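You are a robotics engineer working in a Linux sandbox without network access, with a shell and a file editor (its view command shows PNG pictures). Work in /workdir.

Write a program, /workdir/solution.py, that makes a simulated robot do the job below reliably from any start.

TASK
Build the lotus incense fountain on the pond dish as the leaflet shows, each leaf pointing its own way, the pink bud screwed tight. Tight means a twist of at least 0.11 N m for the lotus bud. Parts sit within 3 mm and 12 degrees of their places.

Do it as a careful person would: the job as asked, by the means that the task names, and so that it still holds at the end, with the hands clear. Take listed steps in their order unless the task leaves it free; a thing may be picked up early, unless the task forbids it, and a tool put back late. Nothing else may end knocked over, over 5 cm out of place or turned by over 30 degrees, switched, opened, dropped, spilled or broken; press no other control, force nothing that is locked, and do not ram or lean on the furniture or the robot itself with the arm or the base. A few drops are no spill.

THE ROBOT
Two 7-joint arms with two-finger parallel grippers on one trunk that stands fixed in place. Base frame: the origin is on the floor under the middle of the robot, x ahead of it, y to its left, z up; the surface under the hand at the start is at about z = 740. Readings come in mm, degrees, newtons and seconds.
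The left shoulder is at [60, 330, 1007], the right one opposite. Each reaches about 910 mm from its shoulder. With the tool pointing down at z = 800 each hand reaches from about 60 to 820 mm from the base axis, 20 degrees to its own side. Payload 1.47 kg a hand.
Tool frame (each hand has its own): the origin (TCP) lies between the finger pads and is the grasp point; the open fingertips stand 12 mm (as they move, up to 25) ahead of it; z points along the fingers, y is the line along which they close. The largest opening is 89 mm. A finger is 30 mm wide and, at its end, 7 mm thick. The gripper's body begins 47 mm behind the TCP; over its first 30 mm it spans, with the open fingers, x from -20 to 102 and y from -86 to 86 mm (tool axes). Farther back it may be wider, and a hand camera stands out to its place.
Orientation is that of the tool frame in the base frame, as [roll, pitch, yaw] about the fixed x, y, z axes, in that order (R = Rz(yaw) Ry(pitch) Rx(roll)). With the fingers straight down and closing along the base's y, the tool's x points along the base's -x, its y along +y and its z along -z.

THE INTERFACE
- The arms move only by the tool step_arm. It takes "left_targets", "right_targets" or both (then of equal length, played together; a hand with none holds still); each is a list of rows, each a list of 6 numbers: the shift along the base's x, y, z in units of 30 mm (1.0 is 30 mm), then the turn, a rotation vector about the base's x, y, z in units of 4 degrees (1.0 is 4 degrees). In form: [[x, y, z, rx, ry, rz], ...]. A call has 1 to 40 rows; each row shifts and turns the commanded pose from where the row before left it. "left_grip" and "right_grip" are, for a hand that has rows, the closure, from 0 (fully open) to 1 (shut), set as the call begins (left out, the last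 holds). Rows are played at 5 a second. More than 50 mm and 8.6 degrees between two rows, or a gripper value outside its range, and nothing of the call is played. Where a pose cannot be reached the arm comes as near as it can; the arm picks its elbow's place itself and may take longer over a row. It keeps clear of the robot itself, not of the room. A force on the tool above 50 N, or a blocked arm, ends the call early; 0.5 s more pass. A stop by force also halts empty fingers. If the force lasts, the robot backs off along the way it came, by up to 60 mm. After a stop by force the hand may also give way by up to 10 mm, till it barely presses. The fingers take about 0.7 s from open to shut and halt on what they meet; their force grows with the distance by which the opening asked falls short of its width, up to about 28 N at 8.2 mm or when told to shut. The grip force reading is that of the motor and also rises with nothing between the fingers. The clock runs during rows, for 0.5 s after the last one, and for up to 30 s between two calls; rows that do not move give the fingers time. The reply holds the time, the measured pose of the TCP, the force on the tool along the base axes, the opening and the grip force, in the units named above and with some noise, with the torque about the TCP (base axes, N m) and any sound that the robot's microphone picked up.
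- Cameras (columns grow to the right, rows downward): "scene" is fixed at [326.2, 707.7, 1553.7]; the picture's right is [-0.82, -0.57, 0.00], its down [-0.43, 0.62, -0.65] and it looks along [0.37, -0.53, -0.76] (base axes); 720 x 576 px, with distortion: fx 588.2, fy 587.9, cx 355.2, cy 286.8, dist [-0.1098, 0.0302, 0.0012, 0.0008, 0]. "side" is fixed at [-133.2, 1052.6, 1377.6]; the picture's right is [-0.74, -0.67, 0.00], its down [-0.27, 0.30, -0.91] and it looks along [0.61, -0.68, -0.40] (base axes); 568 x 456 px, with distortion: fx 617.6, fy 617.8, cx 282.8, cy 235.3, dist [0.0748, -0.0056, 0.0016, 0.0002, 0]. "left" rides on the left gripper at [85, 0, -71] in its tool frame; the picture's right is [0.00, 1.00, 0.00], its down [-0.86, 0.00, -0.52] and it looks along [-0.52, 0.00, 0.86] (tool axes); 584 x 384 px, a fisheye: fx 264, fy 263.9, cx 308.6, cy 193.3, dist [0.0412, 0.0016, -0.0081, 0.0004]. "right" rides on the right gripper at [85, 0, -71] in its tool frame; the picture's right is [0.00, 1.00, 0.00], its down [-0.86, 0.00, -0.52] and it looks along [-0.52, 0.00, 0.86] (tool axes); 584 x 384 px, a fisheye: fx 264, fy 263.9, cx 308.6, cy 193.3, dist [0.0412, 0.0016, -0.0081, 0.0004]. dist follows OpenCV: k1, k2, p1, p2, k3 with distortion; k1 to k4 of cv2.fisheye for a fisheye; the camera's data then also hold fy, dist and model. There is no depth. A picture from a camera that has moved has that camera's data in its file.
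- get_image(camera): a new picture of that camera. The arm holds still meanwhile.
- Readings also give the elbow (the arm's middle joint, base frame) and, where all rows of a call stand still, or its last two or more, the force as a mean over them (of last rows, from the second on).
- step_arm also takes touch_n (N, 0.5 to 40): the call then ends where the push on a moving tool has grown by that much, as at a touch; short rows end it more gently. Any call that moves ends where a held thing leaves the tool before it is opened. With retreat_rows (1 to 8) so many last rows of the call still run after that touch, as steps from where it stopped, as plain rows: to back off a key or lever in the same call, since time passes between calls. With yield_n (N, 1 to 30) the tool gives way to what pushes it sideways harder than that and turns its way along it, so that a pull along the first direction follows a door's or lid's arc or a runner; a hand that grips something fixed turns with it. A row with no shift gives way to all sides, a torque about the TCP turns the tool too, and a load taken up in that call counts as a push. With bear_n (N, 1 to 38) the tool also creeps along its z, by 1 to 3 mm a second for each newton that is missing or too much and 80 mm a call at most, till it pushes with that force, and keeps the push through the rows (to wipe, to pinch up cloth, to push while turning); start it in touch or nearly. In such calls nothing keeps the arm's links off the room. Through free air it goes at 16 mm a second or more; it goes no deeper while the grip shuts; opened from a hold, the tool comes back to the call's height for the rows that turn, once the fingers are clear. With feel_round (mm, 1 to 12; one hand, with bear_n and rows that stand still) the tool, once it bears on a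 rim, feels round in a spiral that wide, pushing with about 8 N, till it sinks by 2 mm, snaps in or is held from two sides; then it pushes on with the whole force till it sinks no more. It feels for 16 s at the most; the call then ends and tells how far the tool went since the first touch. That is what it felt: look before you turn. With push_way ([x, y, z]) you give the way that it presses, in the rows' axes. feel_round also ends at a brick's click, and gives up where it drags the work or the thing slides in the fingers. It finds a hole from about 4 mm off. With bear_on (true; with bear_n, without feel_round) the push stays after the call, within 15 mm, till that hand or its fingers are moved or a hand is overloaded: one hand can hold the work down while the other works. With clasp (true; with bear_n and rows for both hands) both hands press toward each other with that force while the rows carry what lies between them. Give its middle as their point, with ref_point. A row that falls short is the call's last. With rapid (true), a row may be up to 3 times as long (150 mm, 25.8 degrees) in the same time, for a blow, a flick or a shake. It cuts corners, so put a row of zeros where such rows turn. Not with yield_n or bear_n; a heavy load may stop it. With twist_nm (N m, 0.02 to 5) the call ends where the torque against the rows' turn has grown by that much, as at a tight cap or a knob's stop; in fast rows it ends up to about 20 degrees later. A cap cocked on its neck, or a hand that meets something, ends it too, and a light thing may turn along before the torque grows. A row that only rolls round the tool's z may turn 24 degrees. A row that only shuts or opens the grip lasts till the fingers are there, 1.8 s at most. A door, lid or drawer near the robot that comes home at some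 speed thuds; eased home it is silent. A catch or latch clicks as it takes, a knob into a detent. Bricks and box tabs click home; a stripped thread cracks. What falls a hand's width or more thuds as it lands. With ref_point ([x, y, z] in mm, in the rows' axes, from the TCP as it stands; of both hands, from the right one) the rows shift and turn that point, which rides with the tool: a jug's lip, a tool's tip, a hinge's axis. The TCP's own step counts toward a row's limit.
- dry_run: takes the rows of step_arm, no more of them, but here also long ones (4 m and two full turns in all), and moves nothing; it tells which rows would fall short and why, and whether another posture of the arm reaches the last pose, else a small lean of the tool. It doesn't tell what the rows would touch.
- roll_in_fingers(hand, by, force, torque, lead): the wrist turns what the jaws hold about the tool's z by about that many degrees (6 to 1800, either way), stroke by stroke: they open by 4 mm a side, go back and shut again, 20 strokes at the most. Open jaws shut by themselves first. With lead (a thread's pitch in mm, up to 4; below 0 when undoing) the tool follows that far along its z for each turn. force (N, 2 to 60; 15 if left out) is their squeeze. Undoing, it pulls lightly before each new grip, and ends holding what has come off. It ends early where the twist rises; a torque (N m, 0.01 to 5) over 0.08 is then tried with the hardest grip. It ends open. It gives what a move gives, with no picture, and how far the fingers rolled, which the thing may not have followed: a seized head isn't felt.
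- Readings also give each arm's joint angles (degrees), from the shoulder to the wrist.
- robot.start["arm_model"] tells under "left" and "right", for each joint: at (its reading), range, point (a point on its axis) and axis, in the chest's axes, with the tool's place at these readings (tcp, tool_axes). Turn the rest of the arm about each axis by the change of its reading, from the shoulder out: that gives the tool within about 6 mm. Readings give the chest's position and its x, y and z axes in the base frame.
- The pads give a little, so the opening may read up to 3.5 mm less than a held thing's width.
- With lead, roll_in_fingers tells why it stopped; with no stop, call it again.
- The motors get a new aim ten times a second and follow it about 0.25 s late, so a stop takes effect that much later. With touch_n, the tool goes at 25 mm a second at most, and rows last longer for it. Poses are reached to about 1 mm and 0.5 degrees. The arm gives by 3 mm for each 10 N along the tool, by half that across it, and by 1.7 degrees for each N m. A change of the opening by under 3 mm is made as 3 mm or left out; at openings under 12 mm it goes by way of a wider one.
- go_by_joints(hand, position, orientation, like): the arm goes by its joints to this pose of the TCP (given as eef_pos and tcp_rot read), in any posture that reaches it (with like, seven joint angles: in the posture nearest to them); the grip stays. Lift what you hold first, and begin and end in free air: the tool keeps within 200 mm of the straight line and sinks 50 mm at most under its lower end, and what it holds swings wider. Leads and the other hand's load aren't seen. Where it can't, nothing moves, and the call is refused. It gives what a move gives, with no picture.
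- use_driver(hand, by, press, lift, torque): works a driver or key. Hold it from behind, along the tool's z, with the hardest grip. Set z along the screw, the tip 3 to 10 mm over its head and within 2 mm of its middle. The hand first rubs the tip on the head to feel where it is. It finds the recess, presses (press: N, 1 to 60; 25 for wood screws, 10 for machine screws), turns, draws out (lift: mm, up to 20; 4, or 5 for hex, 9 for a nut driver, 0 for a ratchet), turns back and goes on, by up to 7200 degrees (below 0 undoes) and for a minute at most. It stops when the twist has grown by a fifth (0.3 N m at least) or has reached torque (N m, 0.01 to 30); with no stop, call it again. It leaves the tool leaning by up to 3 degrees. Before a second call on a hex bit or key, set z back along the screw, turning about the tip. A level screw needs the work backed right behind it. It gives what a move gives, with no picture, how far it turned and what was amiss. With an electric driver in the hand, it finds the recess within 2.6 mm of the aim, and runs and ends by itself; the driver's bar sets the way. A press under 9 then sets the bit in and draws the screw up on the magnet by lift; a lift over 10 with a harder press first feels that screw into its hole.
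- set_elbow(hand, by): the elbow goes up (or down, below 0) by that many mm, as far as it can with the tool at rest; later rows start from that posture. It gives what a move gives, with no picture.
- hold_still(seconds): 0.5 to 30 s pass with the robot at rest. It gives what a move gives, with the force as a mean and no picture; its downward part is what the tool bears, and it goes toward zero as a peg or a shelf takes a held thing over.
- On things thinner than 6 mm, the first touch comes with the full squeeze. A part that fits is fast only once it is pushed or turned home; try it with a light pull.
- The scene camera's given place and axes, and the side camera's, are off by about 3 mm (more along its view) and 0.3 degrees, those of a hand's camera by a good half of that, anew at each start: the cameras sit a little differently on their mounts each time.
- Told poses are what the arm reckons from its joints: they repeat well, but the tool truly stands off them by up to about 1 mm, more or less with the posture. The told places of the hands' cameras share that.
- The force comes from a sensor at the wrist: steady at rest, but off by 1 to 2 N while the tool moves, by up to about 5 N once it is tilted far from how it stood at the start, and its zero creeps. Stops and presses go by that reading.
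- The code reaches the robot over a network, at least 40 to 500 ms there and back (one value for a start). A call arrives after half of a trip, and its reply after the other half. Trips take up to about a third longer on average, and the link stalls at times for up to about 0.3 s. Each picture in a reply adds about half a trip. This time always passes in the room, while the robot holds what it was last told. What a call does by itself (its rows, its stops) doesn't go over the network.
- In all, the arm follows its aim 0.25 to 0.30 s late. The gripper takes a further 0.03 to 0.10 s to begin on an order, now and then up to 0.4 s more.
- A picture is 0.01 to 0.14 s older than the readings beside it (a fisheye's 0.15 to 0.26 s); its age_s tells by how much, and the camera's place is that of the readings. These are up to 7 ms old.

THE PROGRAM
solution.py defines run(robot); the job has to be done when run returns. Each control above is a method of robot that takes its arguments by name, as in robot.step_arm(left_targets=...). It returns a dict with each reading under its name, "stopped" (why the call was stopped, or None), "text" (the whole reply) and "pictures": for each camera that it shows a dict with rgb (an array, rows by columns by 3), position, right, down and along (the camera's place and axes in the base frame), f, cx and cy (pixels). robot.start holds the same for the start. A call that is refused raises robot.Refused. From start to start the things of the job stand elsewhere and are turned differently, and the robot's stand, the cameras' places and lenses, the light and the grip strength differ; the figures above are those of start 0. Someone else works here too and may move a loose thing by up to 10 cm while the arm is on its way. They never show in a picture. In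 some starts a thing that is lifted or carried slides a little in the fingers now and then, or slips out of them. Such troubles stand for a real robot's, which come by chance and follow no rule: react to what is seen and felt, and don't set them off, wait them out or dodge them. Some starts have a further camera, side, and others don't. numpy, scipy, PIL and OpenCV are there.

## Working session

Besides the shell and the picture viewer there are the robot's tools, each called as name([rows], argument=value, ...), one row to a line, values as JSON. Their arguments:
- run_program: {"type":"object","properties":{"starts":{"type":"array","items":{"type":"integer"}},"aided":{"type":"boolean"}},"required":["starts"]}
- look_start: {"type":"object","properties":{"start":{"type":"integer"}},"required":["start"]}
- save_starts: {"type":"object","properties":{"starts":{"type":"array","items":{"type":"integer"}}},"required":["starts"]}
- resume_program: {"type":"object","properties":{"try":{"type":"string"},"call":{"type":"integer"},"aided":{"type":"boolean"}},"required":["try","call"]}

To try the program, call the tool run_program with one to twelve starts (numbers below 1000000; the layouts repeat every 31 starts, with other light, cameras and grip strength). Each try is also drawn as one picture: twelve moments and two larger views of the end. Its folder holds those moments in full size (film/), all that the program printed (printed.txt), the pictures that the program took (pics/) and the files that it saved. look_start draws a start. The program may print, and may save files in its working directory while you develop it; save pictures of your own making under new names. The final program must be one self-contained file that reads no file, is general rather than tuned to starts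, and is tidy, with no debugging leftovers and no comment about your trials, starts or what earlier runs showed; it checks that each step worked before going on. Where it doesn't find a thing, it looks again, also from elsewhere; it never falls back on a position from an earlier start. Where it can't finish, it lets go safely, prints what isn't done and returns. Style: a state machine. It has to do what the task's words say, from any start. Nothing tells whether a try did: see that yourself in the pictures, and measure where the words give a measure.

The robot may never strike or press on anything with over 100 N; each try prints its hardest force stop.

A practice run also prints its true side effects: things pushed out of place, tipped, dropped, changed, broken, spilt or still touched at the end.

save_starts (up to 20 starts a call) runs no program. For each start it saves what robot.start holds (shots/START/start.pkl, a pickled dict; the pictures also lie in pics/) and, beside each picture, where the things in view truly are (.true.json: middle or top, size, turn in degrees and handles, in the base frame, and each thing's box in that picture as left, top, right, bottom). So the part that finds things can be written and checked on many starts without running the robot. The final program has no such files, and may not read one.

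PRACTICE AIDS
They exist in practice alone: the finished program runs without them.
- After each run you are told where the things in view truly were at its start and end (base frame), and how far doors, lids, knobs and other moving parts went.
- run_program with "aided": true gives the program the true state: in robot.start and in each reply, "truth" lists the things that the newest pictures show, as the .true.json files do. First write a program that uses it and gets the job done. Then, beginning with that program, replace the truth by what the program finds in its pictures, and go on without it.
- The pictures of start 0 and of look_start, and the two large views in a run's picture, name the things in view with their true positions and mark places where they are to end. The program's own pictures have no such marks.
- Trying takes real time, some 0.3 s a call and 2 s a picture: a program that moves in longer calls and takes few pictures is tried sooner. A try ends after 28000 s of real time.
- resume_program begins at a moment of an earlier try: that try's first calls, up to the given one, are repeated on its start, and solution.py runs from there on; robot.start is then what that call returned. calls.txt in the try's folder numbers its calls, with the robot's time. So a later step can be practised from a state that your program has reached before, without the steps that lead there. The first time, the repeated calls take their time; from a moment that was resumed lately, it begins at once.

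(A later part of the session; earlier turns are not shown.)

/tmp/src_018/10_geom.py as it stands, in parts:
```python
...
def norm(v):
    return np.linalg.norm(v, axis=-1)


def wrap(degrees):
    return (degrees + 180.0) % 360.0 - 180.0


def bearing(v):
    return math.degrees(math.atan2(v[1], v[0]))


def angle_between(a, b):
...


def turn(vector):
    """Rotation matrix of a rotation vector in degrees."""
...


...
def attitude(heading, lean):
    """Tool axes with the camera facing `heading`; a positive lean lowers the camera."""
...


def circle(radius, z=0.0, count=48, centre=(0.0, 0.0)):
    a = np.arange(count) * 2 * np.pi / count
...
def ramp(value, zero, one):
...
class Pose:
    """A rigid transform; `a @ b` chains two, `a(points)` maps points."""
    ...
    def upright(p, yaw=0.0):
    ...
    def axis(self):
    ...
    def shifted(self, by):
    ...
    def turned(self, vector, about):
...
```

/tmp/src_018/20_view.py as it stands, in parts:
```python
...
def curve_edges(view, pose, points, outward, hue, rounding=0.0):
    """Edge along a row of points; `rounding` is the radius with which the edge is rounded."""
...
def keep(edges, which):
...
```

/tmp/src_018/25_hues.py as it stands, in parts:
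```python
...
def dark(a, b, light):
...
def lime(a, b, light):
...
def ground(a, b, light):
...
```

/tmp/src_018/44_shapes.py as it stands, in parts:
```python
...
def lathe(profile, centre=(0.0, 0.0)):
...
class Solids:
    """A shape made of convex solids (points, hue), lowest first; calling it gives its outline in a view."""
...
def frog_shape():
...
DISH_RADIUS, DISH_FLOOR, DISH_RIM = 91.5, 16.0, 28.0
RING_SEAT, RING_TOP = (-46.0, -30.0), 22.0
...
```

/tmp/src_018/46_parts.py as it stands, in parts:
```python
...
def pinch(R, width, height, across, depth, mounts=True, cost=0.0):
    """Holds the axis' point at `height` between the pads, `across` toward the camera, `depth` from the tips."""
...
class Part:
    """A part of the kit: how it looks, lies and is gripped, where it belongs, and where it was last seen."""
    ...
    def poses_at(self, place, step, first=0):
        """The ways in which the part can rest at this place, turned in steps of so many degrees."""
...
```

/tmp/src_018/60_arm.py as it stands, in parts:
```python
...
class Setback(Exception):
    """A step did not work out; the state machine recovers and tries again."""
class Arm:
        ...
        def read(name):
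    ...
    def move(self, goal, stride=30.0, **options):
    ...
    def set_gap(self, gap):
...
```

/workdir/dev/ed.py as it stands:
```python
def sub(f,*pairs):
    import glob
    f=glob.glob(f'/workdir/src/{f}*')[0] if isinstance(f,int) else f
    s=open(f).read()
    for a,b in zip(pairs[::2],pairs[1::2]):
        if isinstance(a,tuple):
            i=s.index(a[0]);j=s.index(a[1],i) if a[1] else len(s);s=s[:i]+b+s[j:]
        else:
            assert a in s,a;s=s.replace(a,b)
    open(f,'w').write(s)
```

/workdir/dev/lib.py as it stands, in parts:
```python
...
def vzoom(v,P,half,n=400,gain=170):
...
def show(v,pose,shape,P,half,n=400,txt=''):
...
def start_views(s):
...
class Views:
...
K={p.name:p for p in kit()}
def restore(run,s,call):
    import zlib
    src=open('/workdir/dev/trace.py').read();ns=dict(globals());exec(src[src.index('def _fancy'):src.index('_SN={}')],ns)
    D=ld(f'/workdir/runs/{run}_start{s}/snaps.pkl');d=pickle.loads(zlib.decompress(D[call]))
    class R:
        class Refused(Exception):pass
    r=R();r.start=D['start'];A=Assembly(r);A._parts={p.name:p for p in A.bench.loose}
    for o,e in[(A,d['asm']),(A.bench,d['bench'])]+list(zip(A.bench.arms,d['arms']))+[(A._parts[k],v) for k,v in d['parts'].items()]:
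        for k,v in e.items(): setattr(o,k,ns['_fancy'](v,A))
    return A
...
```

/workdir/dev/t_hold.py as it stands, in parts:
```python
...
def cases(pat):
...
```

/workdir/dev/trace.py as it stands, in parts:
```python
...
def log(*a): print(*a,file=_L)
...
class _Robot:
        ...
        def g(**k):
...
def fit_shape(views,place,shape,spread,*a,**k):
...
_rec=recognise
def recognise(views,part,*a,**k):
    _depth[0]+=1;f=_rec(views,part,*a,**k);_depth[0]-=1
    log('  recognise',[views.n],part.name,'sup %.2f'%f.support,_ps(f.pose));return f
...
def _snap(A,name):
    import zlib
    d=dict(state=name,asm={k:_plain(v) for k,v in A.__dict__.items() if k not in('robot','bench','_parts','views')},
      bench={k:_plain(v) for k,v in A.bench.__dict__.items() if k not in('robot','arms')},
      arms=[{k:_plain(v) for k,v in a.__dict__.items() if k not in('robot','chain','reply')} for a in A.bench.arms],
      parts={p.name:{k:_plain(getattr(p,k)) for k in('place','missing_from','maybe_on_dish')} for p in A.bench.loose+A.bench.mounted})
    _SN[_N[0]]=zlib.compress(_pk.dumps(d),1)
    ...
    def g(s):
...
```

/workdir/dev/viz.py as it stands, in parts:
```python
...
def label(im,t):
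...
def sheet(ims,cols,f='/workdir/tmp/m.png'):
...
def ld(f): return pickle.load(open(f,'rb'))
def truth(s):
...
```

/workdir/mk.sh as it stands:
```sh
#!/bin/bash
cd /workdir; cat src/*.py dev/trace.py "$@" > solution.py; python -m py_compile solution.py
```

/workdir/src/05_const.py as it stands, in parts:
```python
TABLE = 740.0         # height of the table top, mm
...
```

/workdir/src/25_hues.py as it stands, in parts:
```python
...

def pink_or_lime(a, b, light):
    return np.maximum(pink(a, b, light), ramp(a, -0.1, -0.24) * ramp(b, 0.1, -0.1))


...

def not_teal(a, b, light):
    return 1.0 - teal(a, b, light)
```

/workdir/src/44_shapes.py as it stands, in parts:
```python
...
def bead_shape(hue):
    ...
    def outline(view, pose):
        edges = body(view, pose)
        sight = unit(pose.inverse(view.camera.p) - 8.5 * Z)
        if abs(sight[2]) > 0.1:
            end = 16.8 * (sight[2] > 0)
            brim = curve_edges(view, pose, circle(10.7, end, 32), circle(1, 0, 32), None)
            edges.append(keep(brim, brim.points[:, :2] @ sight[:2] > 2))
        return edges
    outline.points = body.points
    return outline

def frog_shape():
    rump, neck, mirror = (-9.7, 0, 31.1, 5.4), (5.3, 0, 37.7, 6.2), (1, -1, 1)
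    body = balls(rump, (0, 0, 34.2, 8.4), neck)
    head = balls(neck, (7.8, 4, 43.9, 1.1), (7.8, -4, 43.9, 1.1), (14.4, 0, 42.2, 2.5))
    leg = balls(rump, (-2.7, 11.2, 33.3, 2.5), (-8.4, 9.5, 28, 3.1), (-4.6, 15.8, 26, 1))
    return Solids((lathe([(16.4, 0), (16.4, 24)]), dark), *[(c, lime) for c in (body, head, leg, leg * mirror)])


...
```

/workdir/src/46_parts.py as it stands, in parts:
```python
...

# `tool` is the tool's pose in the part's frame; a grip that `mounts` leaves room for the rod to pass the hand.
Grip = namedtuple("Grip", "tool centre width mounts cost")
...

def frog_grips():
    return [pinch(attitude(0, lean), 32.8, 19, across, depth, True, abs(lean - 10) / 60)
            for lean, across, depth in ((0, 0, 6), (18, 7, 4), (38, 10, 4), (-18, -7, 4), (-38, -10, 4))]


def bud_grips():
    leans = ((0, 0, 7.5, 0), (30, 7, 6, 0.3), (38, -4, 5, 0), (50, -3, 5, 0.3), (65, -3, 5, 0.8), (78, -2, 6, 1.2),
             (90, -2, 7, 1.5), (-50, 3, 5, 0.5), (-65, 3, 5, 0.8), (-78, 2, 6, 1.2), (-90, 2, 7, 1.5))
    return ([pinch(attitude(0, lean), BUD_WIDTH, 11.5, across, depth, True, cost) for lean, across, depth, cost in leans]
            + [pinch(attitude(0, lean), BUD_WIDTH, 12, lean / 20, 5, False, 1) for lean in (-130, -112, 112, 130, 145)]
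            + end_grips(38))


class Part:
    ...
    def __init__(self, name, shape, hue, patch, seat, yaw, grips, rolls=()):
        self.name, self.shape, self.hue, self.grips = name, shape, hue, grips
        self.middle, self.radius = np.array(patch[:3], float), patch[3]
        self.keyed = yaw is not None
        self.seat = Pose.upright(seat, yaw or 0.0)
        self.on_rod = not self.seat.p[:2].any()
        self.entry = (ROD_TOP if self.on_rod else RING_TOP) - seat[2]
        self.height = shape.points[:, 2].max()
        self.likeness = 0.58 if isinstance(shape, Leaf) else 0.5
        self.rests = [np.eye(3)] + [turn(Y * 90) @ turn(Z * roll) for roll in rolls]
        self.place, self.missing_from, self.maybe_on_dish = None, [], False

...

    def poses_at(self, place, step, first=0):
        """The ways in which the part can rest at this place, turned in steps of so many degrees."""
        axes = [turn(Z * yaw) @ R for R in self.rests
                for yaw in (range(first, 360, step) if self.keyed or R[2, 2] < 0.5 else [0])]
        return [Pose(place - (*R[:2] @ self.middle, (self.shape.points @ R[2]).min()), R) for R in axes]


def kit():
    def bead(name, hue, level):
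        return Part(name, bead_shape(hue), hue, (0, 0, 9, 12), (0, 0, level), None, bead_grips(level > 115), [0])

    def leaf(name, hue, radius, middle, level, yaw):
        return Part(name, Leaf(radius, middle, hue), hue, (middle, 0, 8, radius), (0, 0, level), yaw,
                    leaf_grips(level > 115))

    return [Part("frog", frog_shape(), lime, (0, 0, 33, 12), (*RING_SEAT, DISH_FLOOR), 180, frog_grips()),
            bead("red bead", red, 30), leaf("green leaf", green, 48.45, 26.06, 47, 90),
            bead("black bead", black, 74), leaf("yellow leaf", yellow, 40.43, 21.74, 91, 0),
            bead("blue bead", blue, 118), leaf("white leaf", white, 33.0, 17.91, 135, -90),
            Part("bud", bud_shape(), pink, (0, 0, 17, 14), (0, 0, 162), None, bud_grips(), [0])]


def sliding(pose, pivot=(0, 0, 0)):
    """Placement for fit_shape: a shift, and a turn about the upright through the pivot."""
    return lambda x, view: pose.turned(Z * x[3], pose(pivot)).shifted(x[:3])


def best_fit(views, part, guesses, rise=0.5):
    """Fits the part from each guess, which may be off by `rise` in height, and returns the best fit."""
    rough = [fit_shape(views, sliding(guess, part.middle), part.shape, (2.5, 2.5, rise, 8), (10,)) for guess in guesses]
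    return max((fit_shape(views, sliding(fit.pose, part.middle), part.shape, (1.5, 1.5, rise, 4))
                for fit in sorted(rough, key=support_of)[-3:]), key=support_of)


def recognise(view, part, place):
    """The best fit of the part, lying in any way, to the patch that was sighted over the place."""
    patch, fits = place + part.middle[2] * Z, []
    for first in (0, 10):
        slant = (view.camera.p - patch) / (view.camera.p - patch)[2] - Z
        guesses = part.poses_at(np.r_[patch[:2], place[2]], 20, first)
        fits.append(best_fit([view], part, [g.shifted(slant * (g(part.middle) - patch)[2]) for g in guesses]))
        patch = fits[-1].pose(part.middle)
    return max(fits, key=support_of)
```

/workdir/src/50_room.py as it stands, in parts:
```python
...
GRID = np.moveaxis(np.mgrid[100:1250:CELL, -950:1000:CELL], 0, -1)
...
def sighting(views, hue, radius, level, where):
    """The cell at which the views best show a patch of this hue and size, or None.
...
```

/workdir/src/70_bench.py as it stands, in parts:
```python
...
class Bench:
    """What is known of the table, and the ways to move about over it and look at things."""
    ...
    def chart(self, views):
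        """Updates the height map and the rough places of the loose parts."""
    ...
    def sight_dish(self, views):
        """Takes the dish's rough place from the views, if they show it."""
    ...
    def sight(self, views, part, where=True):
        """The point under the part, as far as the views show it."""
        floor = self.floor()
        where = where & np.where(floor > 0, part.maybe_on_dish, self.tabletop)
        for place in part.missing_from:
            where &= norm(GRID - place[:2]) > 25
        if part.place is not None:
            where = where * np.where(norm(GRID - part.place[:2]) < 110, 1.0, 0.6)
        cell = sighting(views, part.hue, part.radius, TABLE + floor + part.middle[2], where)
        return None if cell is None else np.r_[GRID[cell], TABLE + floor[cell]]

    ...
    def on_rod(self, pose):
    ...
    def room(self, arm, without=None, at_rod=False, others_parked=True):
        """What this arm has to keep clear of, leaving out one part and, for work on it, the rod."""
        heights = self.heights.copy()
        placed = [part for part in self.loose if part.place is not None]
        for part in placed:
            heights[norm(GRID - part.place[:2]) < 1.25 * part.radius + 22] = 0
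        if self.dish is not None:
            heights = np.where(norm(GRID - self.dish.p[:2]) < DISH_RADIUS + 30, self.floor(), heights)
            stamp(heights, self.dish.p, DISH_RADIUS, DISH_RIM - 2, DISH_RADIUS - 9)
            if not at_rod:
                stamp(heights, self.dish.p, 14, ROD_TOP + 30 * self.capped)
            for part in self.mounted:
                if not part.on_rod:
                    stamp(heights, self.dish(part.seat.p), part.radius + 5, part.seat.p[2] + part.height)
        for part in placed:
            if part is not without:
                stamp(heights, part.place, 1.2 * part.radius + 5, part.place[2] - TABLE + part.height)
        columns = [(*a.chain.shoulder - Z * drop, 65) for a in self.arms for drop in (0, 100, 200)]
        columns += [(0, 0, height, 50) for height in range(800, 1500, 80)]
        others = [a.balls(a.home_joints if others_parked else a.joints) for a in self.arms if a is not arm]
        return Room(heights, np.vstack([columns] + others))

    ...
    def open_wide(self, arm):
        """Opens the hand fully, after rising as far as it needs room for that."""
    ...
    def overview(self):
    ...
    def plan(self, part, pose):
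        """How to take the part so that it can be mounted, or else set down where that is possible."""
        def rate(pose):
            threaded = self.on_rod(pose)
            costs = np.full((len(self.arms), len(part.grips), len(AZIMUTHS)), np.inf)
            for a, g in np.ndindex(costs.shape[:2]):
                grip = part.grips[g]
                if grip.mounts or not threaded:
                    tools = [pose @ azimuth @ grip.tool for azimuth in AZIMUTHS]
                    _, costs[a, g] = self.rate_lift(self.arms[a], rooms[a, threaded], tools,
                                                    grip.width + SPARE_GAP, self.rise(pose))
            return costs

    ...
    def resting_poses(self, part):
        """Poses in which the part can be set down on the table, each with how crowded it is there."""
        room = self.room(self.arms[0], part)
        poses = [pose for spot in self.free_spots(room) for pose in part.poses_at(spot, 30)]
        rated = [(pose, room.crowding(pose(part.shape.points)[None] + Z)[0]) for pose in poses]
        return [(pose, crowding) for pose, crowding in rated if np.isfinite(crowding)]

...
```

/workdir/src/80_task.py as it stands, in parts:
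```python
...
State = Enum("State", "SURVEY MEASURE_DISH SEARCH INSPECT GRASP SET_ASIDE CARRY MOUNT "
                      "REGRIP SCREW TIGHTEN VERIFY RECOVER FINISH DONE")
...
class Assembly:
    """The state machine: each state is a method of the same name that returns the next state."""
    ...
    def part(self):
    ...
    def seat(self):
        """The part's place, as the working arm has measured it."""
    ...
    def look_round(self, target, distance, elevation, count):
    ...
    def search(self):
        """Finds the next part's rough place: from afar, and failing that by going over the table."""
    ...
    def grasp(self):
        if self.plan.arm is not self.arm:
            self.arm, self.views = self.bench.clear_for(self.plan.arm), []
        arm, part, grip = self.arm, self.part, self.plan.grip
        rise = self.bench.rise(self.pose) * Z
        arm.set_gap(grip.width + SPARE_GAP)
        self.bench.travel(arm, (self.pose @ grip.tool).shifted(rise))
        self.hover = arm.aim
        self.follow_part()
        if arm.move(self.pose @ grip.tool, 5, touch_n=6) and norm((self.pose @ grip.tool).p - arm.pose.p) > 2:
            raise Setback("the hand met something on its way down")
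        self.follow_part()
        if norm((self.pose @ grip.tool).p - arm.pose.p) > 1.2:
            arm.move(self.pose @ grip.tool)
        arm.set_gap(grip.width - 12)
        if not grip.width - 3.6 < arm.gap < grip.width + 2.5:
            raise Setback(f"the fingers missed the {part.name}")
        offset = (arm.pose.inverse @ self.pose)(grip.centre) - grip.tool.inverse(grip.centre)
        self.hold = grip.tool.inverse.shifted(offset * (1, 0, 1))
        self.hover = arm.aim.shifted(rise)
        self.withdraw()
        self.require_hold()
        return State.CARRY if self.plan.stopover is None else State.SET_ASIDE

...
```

View /workdir/tmp/m.png

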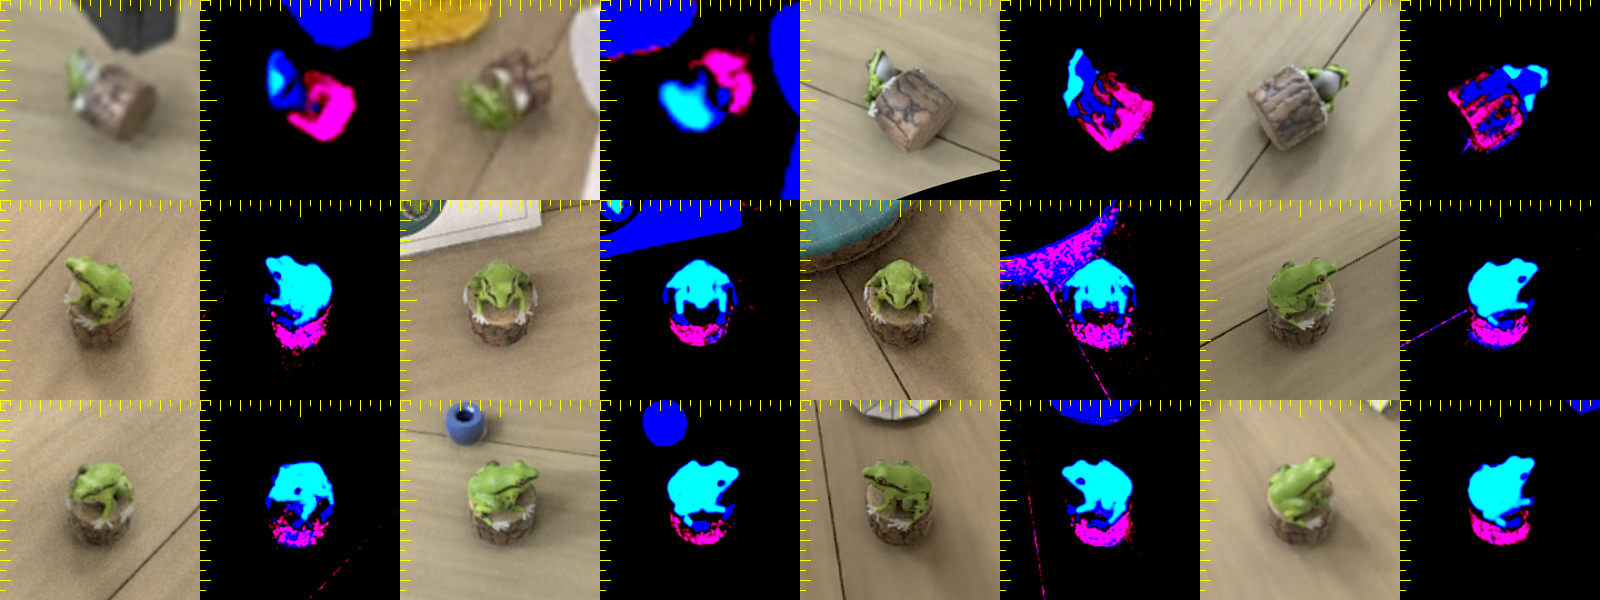

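```bash
cd /workdir && cat > tmp/e.py <<'E'
import sys;sys.path.insert(0,'dev')
from ed import sub
sub(25,'''def pink_or_lime''','''def bark(a, b, light):
    return ramp(np.abs(a - 0.19), 0.17, 0.11) * ramp(np.abs(b + 0.04), 0.2, 0.12) * ramp(light, -0.05, -0.25)


def bark_or_dark(a, b, light):
    return np.maximum(bark(a, b, light), dark(a, b, light))


def bark_or_lime(a, b, light):
    return np.maximum(0.7 * bark(a, b, light), lime(a, b, light))


def pink_or_lime''')
sub(44,'(16.4, 24)]), dark)','(16.4, 24)]), bark_or_dark)',
'''    return Solids((lathe([(16.4, 0), (16.4, 24)]), bark_or_dark), *[(c, lime) for c in (body, head, leg, leg * mirror)])''',
'''    stump = lathe([(16.4, 0), (16.4, 24)])
    return Solids((stump, bark_or_dark), *[(solid, lime) for solid in (body, head, leg, leg * mirror)])''')
sub(46,'''Part("frog", frog_shape(), lime, (0, 0, 33, 12), (*RING_SEAT, DISH_FLOOR), 180, frog_grips()),''',
'''Part("frog", frog_shape(), bark_or_lime, (0, 0, 23, 15), (*RING_SEAT, DISH_FLOOR), 180, frog_grips(),
                 range(0, 360, 60)),''',
('def frog_grips','def bud_grips'),'''def frog_grips():
    leans = ((0, 0, 6), (18, 7, 4), (38, 10, 4), (-18, -7, 4), (-38, -10, 4))
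    return ([pinch(attitude(0, lean), 32.8, 19, across, depth, True, abs(lean - 10) / 60) for lean, across, depth in leans]
            + [pinch(attitude(0, lean), 32.8, 17.5, lean / 30, 5, False, 1) for lean in (-60, -45, 45, 60)]
            + [pinch(attitude(0, lean), 32.8, 14, 0, 4.5, False, 2) for lean in (-125, -90, 90, 125)])


''',
('    def poses_at','\n\ndef kit'),'''    def poses_at(self, place, step, first=0):
        """The ways in which the part can rest at this place, turned in steps of so many degrees."""
        axes = [turn(Z * yaw) @ R for R in self.rests
                for yaw in (range(first, 360, step) if self.keyed or R[2, 2] < 0.5 else [0])]
        return [Pose(place - (*R[:2] @ self.middle, (self.shape.points @ R[2]).min()), R) for R in axes]
''',
('def sliding','def recognise'),'''def sliding(pose, pivot=(0, 0, 0)):
    """Placement for fit_shape: a shift, a turn about the upright through the pivot and, if given, a roll."""
    def place(x, view):
        rolled = pose @ Pose.upright((0, 0, 0), x[4]) if len(x) > 4 else pose
        return rolled.turned(Z * x[3], pose(pivot)).shifted(x[:3])
    return place


def best_fit(views, part, guesses, rise=0.5):
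    """Fits the part from each guess, which may be off by `rise` in height, and returns the best fit."""
    def fit_from(guess, shift, angle, reaches):
        roll = [2 * angle] if part.keyed and guess.axis[2] < 0.5 else []
        return fit_shape(views, sliding(guess, part.middle), part.shape, (shift, shift, rise, angle, *roll), reaches)

    rough = sorted((fit_from(guess, 2.5, 8, (10,)) for guess in guesses), key=support_of, reverse=True)
    return max((fit_from(fit.pose, 1.5, 4, (12, 5, 3)) for fit in rough[:3 + len(rough) // 20]), key=support_of)


''',
'a grip that `mounts` leaves room for the rod to pass the hand.','a grip that `mounts` leaves room for the rod or the ring.')
sub(70,'part.radius + 5, part.seat','part.radius + 2, part.seat',
'''            threaded = self.on_rod(pose)
''','''            threaded, at_seat = self.on_rod(pose), norm((pose.p - self.dish(part.seat.p))[:2]) < 9
''','if grip.mounts or not threaded:','if grip.mounts or not at_seat:',
'''for pose in part.poses_at(spot, 30)]
''','''for pose in part.poses_at(spot, 30)[:24]]
''')
E
python tmp/e.py && cat > tmp/a.py <<'E'
import sys;sys.path.insert(0,'dev')
from lib import *
import re
class R:
    class Refused(Exception):pass
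p=K['frog'];o=[]
for s in range(31):
    r=R();r.start,V=start_views(s);b=Bench(r);b.sight_dish(V);b.loose=b.loose[:1];b.chart(V);t=truth(s).get('pond frog');q=b.loose[0].place
    o.append(-1 if q is None or t is None else int(norm(q[:2]-t['centre'][:2])))
print(o)
V=Views('020',17);A=restore('020',17,58);p=A.part=None if 0 else K['frog']
E
sed -i '$d' tmp/a.py; cat >> tmp/a.py <<'E'
V=Views('020',17);A=restore('020',17,58);ims=[]
print(A.bench.sight([V[i] for i in (27,28,29,30)],p))
for i in (31,32,52,53):
    pl=A.bench.sight([V[i]],p,norm(GRID-(653,-292))<130);t0=time.time();f=recognise(V[i],p,pl);print(pl,f.support,f.pose(22*Z),f.pose.axis,f.pose.R[:,0],time.time()-t0)
    ims.append(show(V[i],f.pose,p.shape,f.pose(22*Z),45,300))
sheet(ims,4)
for f in sorted(glob.glob('runs/0[12][790]*/log.txt')):
    m=re.search(r'call (\d+).*\n(?:   #.*\n)+  recognise \[(\d+)\] frog sup (\S+) \[(.*?)\] yaw (\S+)',open(f).read())
    if not m: continue
    run,s=re.search(r'(\d+)_start(\d+)',f).groups();v=Views(run,s)[int(m[2])];q=np.array(m[4].split(),float);A=restore(run,s,int(m[1]))
    pl=A.bench.sight([v],p,norm(GRID-q[:2])<130);f=recognise(v,p,pl);R=p.rests;p.rests=R[1:];g=recognise(v,p,pl);p.rests=R
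    print(s,(pl-q).round(),m[3],'%.2f'%f.support,(f.pose.p-q).round(1),'%.0f'%wrap(f.pose.yaw-float(m[5])),'lying %.2f'%g.support)
E
python tmp/a.py
```

```text
[14, 8, 3, 7, 11, 10, 4, 9, 13, 6, 9, 12, 2, 2, 8, 8, 13, 21, 12, 17, 3, 321, 12, 18, 9, 7, 12, 12, 12, 1, 9]
[535. 170. 740.]
[ 650.  -307.5  740. ] 0.28225806451612906 [ 647.91 -305.02  757.26] [-0.41 -0.91  0.  ] [-0.74  0.33  0.59] 3.0598769187927246
[ 657.5 -180.   740. ] 0.2535211267605634 [ 653.28 -176.96  756.2 ] [-1.    0.08  0.  ] [ 0.07  0.88 -0.47] 2.49847149848938
[ 657.5 -280.   740. ] 0.6666666666666666 [ 649.72 -292.41  756.08] [0.24 0.97 0.  ] [-0.48  0.12  0.87] 2.832796096801758
[ 640. -305.  740.] 0.2980769230769231 [ 644.   -309.18  756.34] [-0.43 -0.9   0.  ] [ 0.01 -0.   -1.  ] 2.6568689346313477
1 [-0.  7.  1.] 0.60 0.60 [-0.   0.1 -0.1] -0 lying 0.57
24 [ 8. -1. -0.] 0.76 0.77 [ 0.3 -0.1 -0.6] -0 lying 0.54
5 [5. 8. 0.] 0.64 0.64 [-0.  -0.1  0.1] -0 lying 0.56
8 [-7.  3. -0.] 0.63 0.63 [0. 0. 0.] 0 lying 0.44
12 [-6.  6. -0.] 0.67 0.67 [-0.3  0.4 -0.7] 0 lying 0.55
13 [ 6.  2. -0.] 0.65 0.68 [ 0.1  0.  -0.1] -0 lying 0.45
2 [5. 8. 0.] 0.71 0.69 [-0.  -0.1  0.1] 0 lying 0.41
6 [-1.  4.  0.] 0.67 0.66 [ 0.1  0.3 -0.4] 0 lying 0.48
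9 [ 9. -1.  0.] 0.72 0.72 [ 0.1  0.  -0.2] -0 lying 0.50
10 [14.  1.  1.] 0.68 0.55 [-0.1 -0.3 -0. ] -46 lying 0.49
12 [-6.  6.  0.] 0.67 0.68 [-0.2  0.2 -0.4] 0 lying 0.56
14 [ 8. -0.  0.] 0.72 0.71 [-0.2 -0.   0.3] -0 lying 0.60
15 [1. 5. 0.] 0.68 0.68 [ 0.1  0.2 -0.2] -0 lying 0.49
16 [4. 3. 0.] 0.60 0.60 [-0.3 -0.2  0.4] -1 lying 0.44
17 [ 4.  2. -0.] 0.72 0.72 [ 0.   0.1 -0.1] -0 lying 0.45
18 [ 5.  8. -0.] 0.67 0.67 [ 0.2  0.4 -0.7] 1 lying 0.53
19 [ 6.  1. -0.] 0.59 0.60 [ 0.  0. -0.] 0 lying 0.37
```

View /workdir/tmp/m.png

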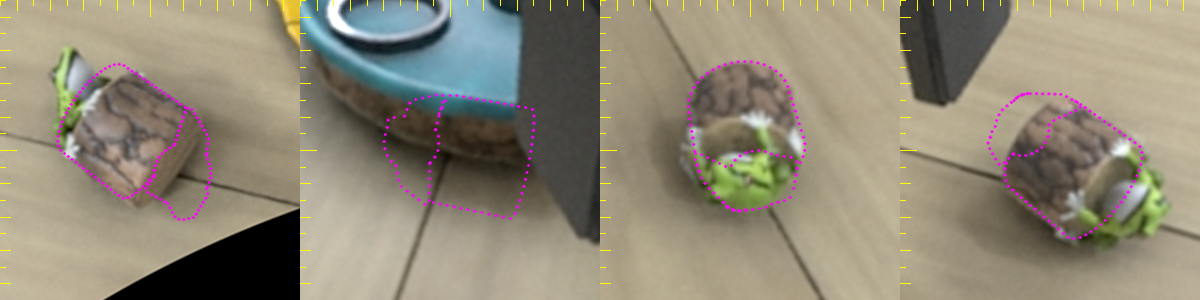

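```bash
cd /workdir && cat > dev/x2.py <<'E'

_DATA=[]
def _truth(A,name):
    r=A.robot.get_image(camera=A.arm.side)
    for cam in (None,'scene'):
        if cam: r=A.robot.get_image(camera=cam)
        for t in r['truth']:
            if all(x in t['name'] for x in name.split()): return t
def _carry(A):
    arm,b,part=A.arm,A.bench,A.part
    c=arm.aim(A.hold(A.plan.grip.centre));lean=angle_between(arm.aim.axis,-Z)*-np.sign(arm.aim.R[2,0])
    leaf='leaf' in part.name
    if part.name!='bud':
        arm.move(arm.aim.turned(arm.aim.R[:,1]*(50 if leaf else 68)*np.sign(lean+.1),c).shifted((TABLE+(110 if leaf else 36)-c[2])*Z))
    arm.set_gap(50);A.hold=None;arm.move(arm.aim.shifted(70*Z));b.open_wide(arm);time.sleep(2)
    n=len(_V);b.overview();t=_truth(A,part.name);log('DROPPED',t)
    if t and t['centre'][2]>700:
        part.place=np.r_[t['centre'][:2],TABLE]
        with suppress(Setback):
            vs=A.look_round(part.place+part.middle[2]*Z,140+part.radius,55,3)
            _DATA.append(dict(name=part.name,truth=_truth(A,part.name),far=list(range(n,vs[0].n)),near=[v.n for v in vs]));_pk.dump(_DATA,open('drops.pkl','wb'))
    b.loose.append(b.loose.pop(0))
    return State.DONE if part.name=='white leaf' else State.SEARCH
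Assembly.carry=_carry
_k=kit
def kit():
    k=_k();k[0].rests=k[0].rests[:1];k[0].hue=lime;k[0].middle=33*Z;k[0].radius=12;return k
E
./mk.sh dev/x2.py
```

```text
(no output)
```

run_program(starts=[20,21,22,25], aided=true)

```text
start 20: the program ran to its end; ended at 400 s after 216 calls; force stops 0; side effects: none; picture: runs/021_start20/film.png
truly, at the start (base frame, mm): pond frog middle [399.0, -33.0, 762.0], turned -144.0 degrees; red bead middle [394.0, -169.0, 748.0], turned 131.0 degrees; green lotus leaf middle [690.0, 205.0, 753.0], turned 118.0 degrees; black bead middle [459.0, -30.0, 748.0], turned -49.0 degrees; yellow lotus leaf middle [443.0, -367.0, 753.0], turned 103.0 degrees; blue bead middle [740.0, 8.0, 748.0], turned -71.0 degrees; white lotus leaf middle [466.0, 135.0, 753.0], turned 92.0 degrees; lotus bud middle [618.0, 67.0, 754.0], turned 50.0 degrees; pond dish middle [610.0, -80.0, 828.0], turned -90.0 degrees; mould collar middle [660.0, 440.0, 754.0], turned -90.0 degrees
truly, at the end (base frame, mm):

start 21: the program ran to its end; ended at 517 s after 275 calls; force stops 0; side effects: none; picture: runs/021_start21/film.png
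truly, at the start (base frame, mm): pond frog middle [510.0, -11.0, 762.0], turned 10.0 degrees; red bead middle [762.0, -337.0, 748.0], turned 114.0 degrees; green lotus leaf middle [509.0, 200.0, 753.0], turned -17.0 degrees; black bead middle [828.0, 186.0, 748.0], turned 78.0 degrees; yellow lotus leaf middle [666.0, -335.0, 753.0], turned -44.0 degrees; blue bead middle [428.0, -57.0, 748.0], turned 38.0 degrees; white lotus leaf middle [672.0, 169.0, 753.0], turned 174.0 degrees; lotus bud middle [660.0, 274.0, 754.0], turned 156.0 degrees; pond dish middle [660.0, -30.0, 828.0], turned -90.0 degrees; blue hoop middle [595.0, 595.0, 746.0], turned -90.0 degrees; mould foot middle [640.0, 790.0, 756.0], turned -90.0 degrees; leaflet middle [925.0, -72.0, 873.0], turned -92.0 degrees
truly, at the end (base frame, mm): pond frog middle [508.0, -1.0, 757.0], turned 42.0 degrees; red bead middle [762.0, -404.0, 748.0], turned 151.0 degrees; green lotus leaf middle [497.0, 233.0, 754.0], turned -19.0 degrees; black bead middle [800.0, 204.0, 752.0], turned 62.0 degrees; yellow lotus leaf middle [735.0, -304.0, 748.0], turned -86.0 degrees; blue bead middle [452.0, -43.0, 752.0], turned -168.0 degrees; white lotus leaf middle [670.0, 173.0, 754.0], turned 177.0 degrees; lotus bud middle [660.0, 274.0, 754.0], turned 156.0 degrees; pond dish middle [660.0, -30.0, 828.0], turned -90.0 degrees; leaflet middle [925.0, -72.0, 873.0], turned -92.0 degrees; mould collar middle [710.0, 490.0, 754.0], turned -90.0 degrees
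GRASP: the red bead has moved

start 22: the program ran to its end; ended at 463 s after 255 calls; force stops 0; side effects: none; picture: runs/021_start22/film.png
truly, at the start (base frame, mm): pond frog middle [731.0, -254.0, 762.0], turned -98.0 degrees; red bead middle [513.0, -326.0, 748.0], turned -15.0 degrees; green lotus leaf middle [769.0, 273.0, 753.0], turned 56.0 degrees; black bead middle [653.0, 197.0, 748.0], turned -55.0 degrees; yellow lotus leaf middle [797.0, -373.0, 753.0], turned -45.0 degrees; blue bead middle [581.0, -263.0, 748.0], turned 3.0 degrees; white lotus leaf middle [531.0, 174.0, 753.0], turned -152.0 degrees; lotus bud middle [481.0, 13.0, 754.0], turned -20.0 degrees; pond dish middle [660.0, -80.0, 828.0], turned -90.0 degrees
truly, at the end (base frame, mm): pond frog middle [760.0, -275.0, 757.0], turned -63.0 degrees; red bead middle [464.0, -318.0, 752.0], turned 177.0 degrees; green lotus leaf middle [759.0, 277.0, 754.0], turned 52.0 degrees; black bead middle [706.0, 173.0, 752.0], turned 154.0 degrees; yellow lotus leaf middle [779.0, -376.0, 754.0], turned -47.0 degrees; blue bead middle [539.0, -265.0, 752.0], turned -172.0 degrees; white lotus leaf middle [568.0, 232.0, 754.0], turned -155.0 degrees; lotus bud middle [481.0, 13.0, 754.0], turned -20.0 degrees; mould collar middle [710.0, 440.0, 754.0], turned -90.0 degrees; pond dish middle [660.0, -80.0, 828.0], turned -90.0 degrees; blue hoop middle [595.0, 545.0, 746.0], turned -90.0 degrees; orange hoop middle [740.0, 580.0, 746.0], turned -90.0 degrees

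start 25: the program ran to its end; ended at 411 s after 207 calls; force stops 0; side effects: none; picture: runs/021_start25/film.png
truly, at the start (base frame, mm): pond frog middle [613.0, -97.0, 762.0], turned -69.0 degrees; red bead middle [573.0, -151.0, 748.0], turned -97.0 degrees; green lotus leaf middle [484.0, 285.0, 753.0], turned -53.0 degrees; black bead middle [632.0, 452.0, 748.0], turned -89.0 degrees; yellow lotus leaf middle [428.0, 41.0, 753.0], turned -169.0 degrees; blue bead middle [703.0, -110.0, 748.0], turned 143.0 degrees; white lotus leaf middle [669.0, 289.0, 753.0], turned 146.0 degrees; lotus bud middle [601.0, 372.0, 754.0], turned 4.0 degrees; pond dish middle [610.0, 70.0, 828.0], turned -90.0 degrees; mould collar middle [660.0, 590.0, 754.0], turned -90.0 degrees; blue hoop middle [545.0, 695.0, 746.0], turned -90.0 degrees
truly, at the end (base frame, mm):
```

```bash
cd /workdir && tail -n 4 runs/021_start20/log.txt | cut -c1-200; cat > tmp/a.py <<'E'
import sys;sys.path.insert(0,'dev')
from lib import *
ims=[]
for s in (20,21,22,25):
    V=Views('021',s)
    for d in ld(f'runs/021_start{s}/drops.pkl'):
        t=d['truth'];print(s,d['name'],t['centre'],t['yaw'],t['tilt'],end='; ')
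        if t['tilt']>5 and len(ims)<32:
            for i in d['near'][:2]: ims.append(label(vzoom(V[i],np.array(t['centre']),20 if 'bead' in d['name'] else 36 if d['name']=='frog' else 60,200)[0],f'{s} {i} {t["tilt"]}'))
    print()
sheet(ims,8)
E
python tmp/a.py
```

```text
   #208 t389 step l targets=3 p [462.0, 124.0, 936.6] F [0.1, -0.2, 0.8] T [0.05, 0.01, 0.0] gap 49.6 
   #209 t391 step l targets=2 grip=0.0 p [462.0, 124.1, 936.3] F [-0.15, -0.38, 0.49] T [0.07, -0.02, 0.01] gap 88.8 
   #210 t397 go_b l p [389.7, 319.9, 1050.5] F [0.0, -0.5, 0.5] T [0.07, 0.01, 0.01] gap 88.8 q [  0 -29   1 130   0  78 136] 
DROPPED None
20 frog [409.0, -43.0, 757.0] -89.0 90; 
21 frog [508.0, -1.0, 757.0] 42.0 90; 21 red bead [762.0, -404.0, 748.0] 151.0 180; 21 green leaf [497.0, 233.0, 754.0] -19.0 0; 21 black bead [800.0, 204.0, 752.0] 62.0 90; 21 yellow leaf [735.0, -304.0, 748.0] -86.0 162; 21 blue bead [452.0, -43.0, 752.0] -168.0 90; 21 white leaf [670.0, 173.0, 754.0] 177.0 0; 
22 frog [760.0, -275.0, 757.0] -63.0 90; 22 red bead [464.0, -318.0, 752.0] 177.0 90; 22 green leaf [759.0, 277.0, 754.0] 52.0 0; 22 black bead [706.0, 173.0, 752.0] 154.0 90; 22 yellow leaf [779.0, -376.0, 754.0] -47.0 0; 22 blue bead [539.0, -265.0, 752.0] -172.0 90; 22 white leaf [568.0, 232.0, 754.0] -155.0 0; Traceback (most recent call last):
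  File "/workdir/tmp/a.py", line 6, in <module>
    for d in ld(f'runs/021_start{s}/drops.pkl'):
             ~~^^^^^^^^^^^^^^^^^^^^^^^^^^^^^^^^
  File "/workdir/dev/viz.py", line 35, in ld
    def ld(f): return pickle.load(open(f,'rb'))
                                  ~~~~^^^^^^^^
FileNotFoundError: [Errno 2] No such file or directory: 'runs/021_start25/drops.pkl'
```

View /workdir/tmp/m.png

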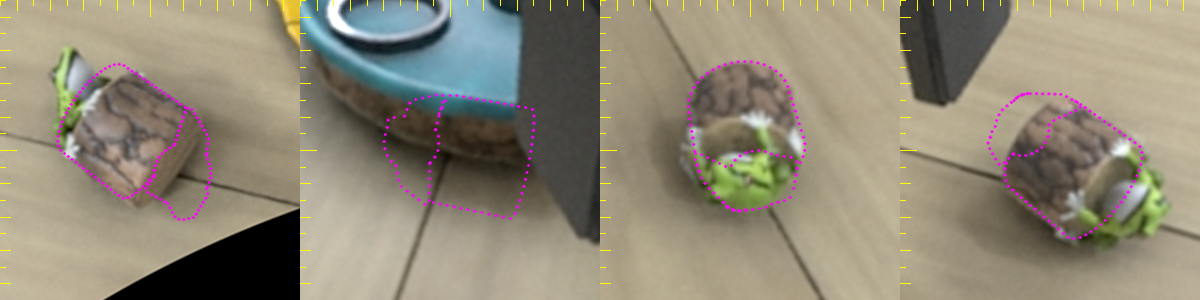

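```bash
cd /workdir && sed -i 's/(20,21,22,25)/(20,21,22)/; s/;print(s,d.*$//' tmp/a.py && python tmp/a.py >/dev/null; grep -c truth runs/021_start25/log.txt; grep "DROPPED" runs/021_start21/log.txt | head -1
```

```text
20
DROPPED {'name': 'pond frog', 'centre': [508.0, -1.0, 757.0], 'size': [34.0, 34.0, 44.0], 'yaw': 42.0, 'tilt': 90, 'foot_top_z': [734.0, 780.0]}
```

View /workdir/tmp/m.png

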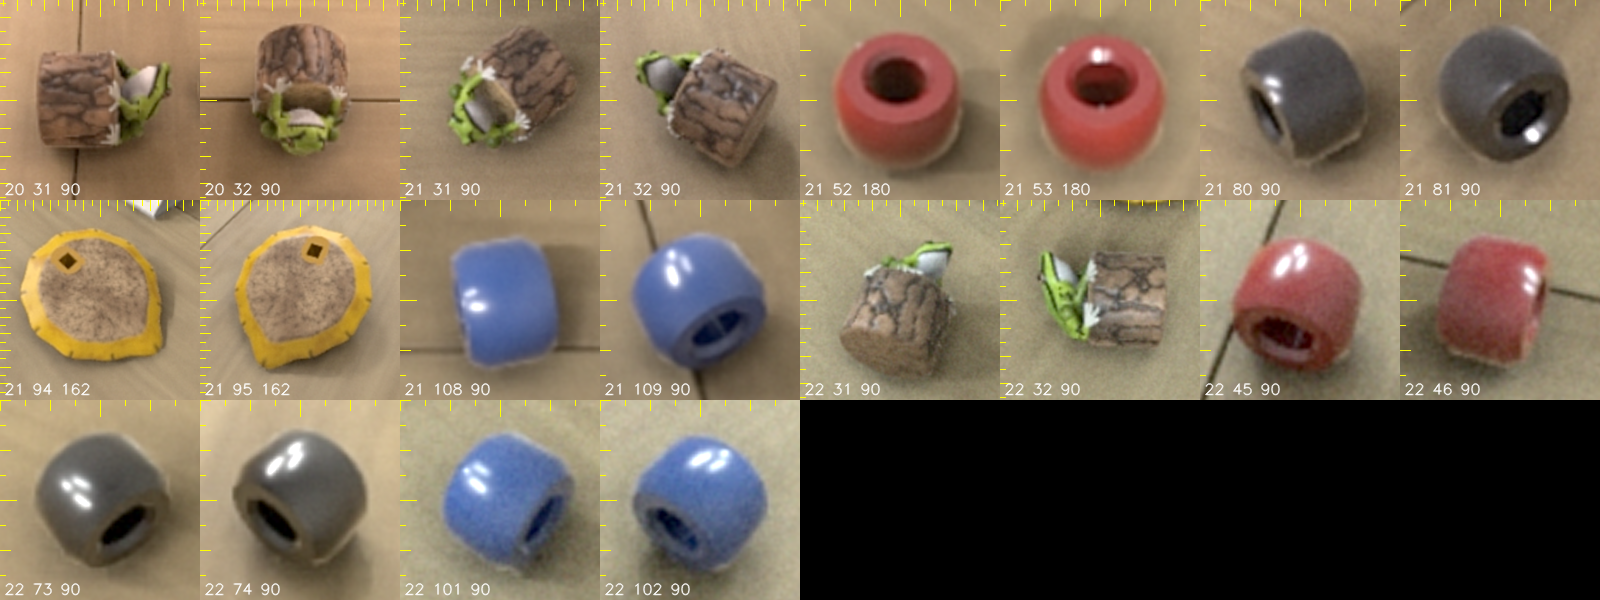

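```bash
cd /workdir && cat > tmp/e.py <<'E'
import sys;sys.path.insert(0,'dev')
from ed import sub
sub(25,('def bark(','def pink_or_lime'),'''def bark(a, b, light):
    brown = ramp(np.abs(a - 0.19), 0.17, 0.11) * ramp(np.abs(b + 0.04), 0.2, 0.12) * ramp(light, -0.05, -0.25)
    return np.maximum(brown, dark(a, b, light))


''','''def not_teal''','''def or_anything(hue):
    """That hue, or else whatever stands out from the ground: a fallen part may show any side."""
    return lambda a, b, light: np.maximum(hue(a, b, light), 0.45 * (1.0 - ground(a, b, light)))


def not_teal''')
sub(44,'bark_or_dark','bark',
'''            edges.append(keep(brim, brim.points[:, :2] @ sight[:2] > 2))
''','''            edges.append(keep(brim, brim.points[:, :2] @ sight[:2] > 2))
            if abs(sight[2]) > 0.3:
                edges.append(curve_edges(view, pose, circle(HOLE, end, 24), circle(1, 0, 24), None))
''')
sub(46,'bark_or_lime, (0, 0, 23, 15)','lime, (0, 0, 33, 12)',''' frog_grips(),
                 range(0, 360, 60)),''',' frog_grips(), [160, 200]),',
'''self.place, self.missing_from, self.maybe_on_dish = None, [], False''','''self.place, self.missing_from = None, []
        self.maybe_fallen = self.maybe_on_dish = False''',
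'''        fits.append(best_fit([view], part, [g.shifted(slant * (g(part.middle) - patch)[2]) for g in guesses]))
''','''        guesses = [guess.shifted(slant * (guess(part.middle) - patch)[2]) for guess in guesses]
        if part.maybe_fallen:
            guesses += [guess.shifted(along * guess.axis) for guess in guesses if guess.axis[2] < 0.5
                        for along in np.arange(9, part.middle[2] - 10, 9)]
        elif part.keyed:
            guesses = [guess for guess in guesses if guess.axis[2] > 0.5]
        fits.append(best_fit([view], part, guesses))
''')
sub(70,'part.radius + 2, part.seat','part.radius + 5, part.seat',
('        if part.place is not None:\n            where','        return None if cell is None'),
'''        for other in self.loose if part.maybe_fallen else []:
            if other is not part and other.place is not None:
                where &= norm(GRID - other.place[:2]) > other.radius + 8
        weights = where if part.place is None else where * np.where(norm(GRID - part.place[:2]) < 110, 1.0, 0.6)
        hue = or_anything(part.hue) if part.maybe_fallen else part.hue
        cell = sighting(views, hue, part.radius, TABLE + floor + part.middle[2], weights)
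''')
sub(80,'''        arm.set_gap(grip.width - 12)
''','''        arm.set_gap(grip.width - 12)
        part.maybe_fallen = True
''')
sub('dev/trace.py',"'maybe_on_dish')","'maybe_on_dish','maybe_fallen')")
E
python tmp/e.py && cat > dev/t_drop.py <<'E'
import lib
from lib import *
import re
lib.HOLE=float(sys.argv[1])
ims=[];cases=[]
for s in (20,21,22):
    V=Views('021',s);S=ld(f'/workdir/runs/021_start{s}/snaps.pkl');A=restore('021',s,sorted(k for k in S if k!='start')[3]);A.bench.loose=[]
    for d in ld(f'/workdir/runs/021_start{s}/drops.pkl'):
        if 'leaf' not in d['name']: cases.append((s,A,[V[i] for i in d['near']],d['name'],d['truth']))
V=Views('020',17);A=restore('020',17,58);A.bench.loose=[];cases.append((17,A,[V[i] for i in (31,32,52,53)],'frog',dict(centre=(653,-292,757),tilt=90)))
for f in sorted(glob.glob('/workdir/runs/020*/log.txt'))[:5]:
  for m in re.finditer(r'call (\d+).*\n(?:   #.*\n)+  recognise \[(\d+)\] (frog|\w+ bead) sup (\S+) \[(.*?)\] yaw (\S+)',open(f).read()):
    run,s=re.search(r'(\d+)_start(\d+)',f).groups();A=restore(run,s,int(m[1]));A.bench.loose=[]
    cases.append((s,A,[Views(run,s)[int(m[2])]],m[3],dict(centre=np.array(m[5].split(),float),tilt=0)))
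for s,A,vs,name,t in cases:
    if len(sys.argv)>2 and sys.argv[2] not in name: continue
    p=K[name];p.maybe_fallen=True;c=np.array(t['centre'],float);o=[]
    for v in vs:
        p.place=c;pl=A.bench.sight([v],p,norm(GRID-c[:2])<60)
        if pl is None: o.append('unseen');continue
        f=recognise(v,p,pl);R=p.rests;p.rests=R[:1] if t['tilt']==90 else R[1:];g=recognise(v,p,pl);p.rests=R
        o.append('%.2f/%.2f e%.0f t%.0f b%.0f'%(f.support,g.support,norm((f.pose(p.height/2*Z)-c)[:2]),angle_between(f.pose.axis,Z),bearing(f.pose.axis)%(360 if p.keyed else 180)))
    print(s,name,t['tilt'],' | '.join(o))
E
python dev/t_drop.py 5.7
```

```text
20 frog 90 0.55/0.18 e2 t90 b3 | 0.71/0.22 e1 t90 b360 | 0.59/0.24 e2 t90 b2
21 frog 90 0.54/0.22 e1 t90 b133 | 0.36/0.20 e2 t90 b133 | 0.66/0.23 e1 t90 b132
21 red bead 180 0.80/0.67 e1 t0 b0 | 0.91/0.61 e0 t0 b0 | 0.90/0.55 e1 t0 b0
21 black bead 90 0.79/0.36 e1 t90 b150 | 0.76/0.45 e3 t90 b151 | 0.72/0.48 e1 t90 b153
21 blue bead 90 0.91/0.37 e1 t90 b101 | 0.88/0.61 e0 t90 b102 | 0.80/0.71 e0 t90 b103
22 frog 90 0.37/0.25 e2 t90 b27 | 0.63/0.25 e1 t90 b27 | 0.44/0.30 e2 t90 b24
22 red bead 90 0.83/0.70 e1 t90 b87 | 0.88/0.48 e1 t90 b88 | 0.80/0.56 e1 t90 b84
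22 black bead 90 0.69/0.49 e1 t90 b64 | 0.67/0.47 e1 t90 b64 | 0.84/0.29 e0 t90 b64
22 blue bead 90 0.77/0.46 e2 t90 b99 | 0.76/0.58 e1 t90 b98 | 0.77/0.42 e1 t90 b97
17 frog 90 0.50/0.18 e1 t90 b66 | 0.36/0.22 e1 t90 b67 | 0.67/0.28 e4 t90 b76 | 0.60/0.23 e1 t90 b66
10 frog 0 0.68/0.36 e0 t0 b0
10 red bead 0 0.85/0.76 e0 t0 b0
10 black bead 0 0.71/0.56 e0 t0 b0
10 blue bead 0 0.76/0.58 e1 t0 b0
12 frog 0 0.68/0.42 e1 t0 b0
12 red bead 0 0.82/0.69 e0 t0 b0
12 black bead 0 0.72/0.56 e0 t0 b0
12 blue bead 0 0.79/0.65 e1 t0 b0
12 blue bead 0 0.65/0.57 e0 t0 b0
14 frog 0 0.72/0.43 e0 t0 b0
14 red bead 0 0.89/0.66 e0 t0 b0
14 black bead 0 0.70/0.57 e0 t0 b0
14 blue bead 0 0.74/0.63 e0 t0 b0
15 frog 0 0.67/0.49 e0 t0 b0
15 red bead 0 0.79/0.73 e0 t0 b0
15 black bead 0 0.64/0.56 e0 t0 b0
15 blue bead 0 0.72/0.57 e0 t0 b0
16 frog 0 0.62/0.47 e0 t0 b0
16 red bead 0 0.85/0.69 e0 t0 b0
16 black bead 0 0.71/0.50 e1 t0 b0
16 blue bead 0 0.80/0.52 e0 t0 b0
```

```bash
cd /workdir && for h in 5.3 6.1; do python dev/t_drop.py $h bead > tmp/h$h.txt & done; wait; for h in 5.3 6.1; do echo $h; grep -o "0\.[0-9]*/0\.[0-9]*" tmp/h$h.txt | tr '\n' ' ' | sed 's/0\.//g'; echo; done
```

```text
5.3
83/65 86/60 90/57 79/43 79/43 74/52 91/35 83/66 80/68 80/67 88/51 80/57 76/48 68/45 84/33 81/46 72/58 77/48 86/77 77/54 78/58 84/67 77/56 79/66 68/53 89/68 77/64 73/58 86/74 72/57 75/59 84/69 64/49 80/52 
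6.1
88/65 86/61 99/55 82/43 84/45 77/43 91/37 92/61 92/66 92/69 88/46 80/53 72/48 69/49 84/33 82/47 79/61 77/43 88/73 73/57 84/57 92/64 74/57 78/67 80/54 95/70 71/57 74/56 94/72 69/55 83/57 94/69 61/51 79/53 
```

```bash
cd /workdir && sed -i 's/circle(HOLE, end/circle(6.1, end/' src/44_shapes.py && cat > dev/x3.py <<'E'

_done=set();_c=Assembly.carry
def _carry(A):
    arm,b,part=A.arm,A.bench,A.part
    if part.name in _done: return _c(A)
    _done.add(part.name)
    c=arm.aim(A.hold(A.plan.grip.centre));lean=angle_between(arm.aim.axis,-Z)*-np.sign(arm.aim.R[2,0])
    leaf='leaf' in part.name
    if part.name!='bud':
        arm.move(arm.aim.turned(arm.aim.R[:,1]*(25 if leaf else 68)*np.sign(lean+.1),c).shifted((TABLE+(85 if leaf else 40)-c[2])*Z))
    arm.set_gap(50);arm.move(arm.aim.shifted(30*Z));arm.set_gap(3);log('DROPPED');raise Setback('test drop')
Assembly.carry=_carry
Assembly.regrip=lambda A:State.DONE
E
./mk.sh dev/x3.py
```

```text
(no output)
```

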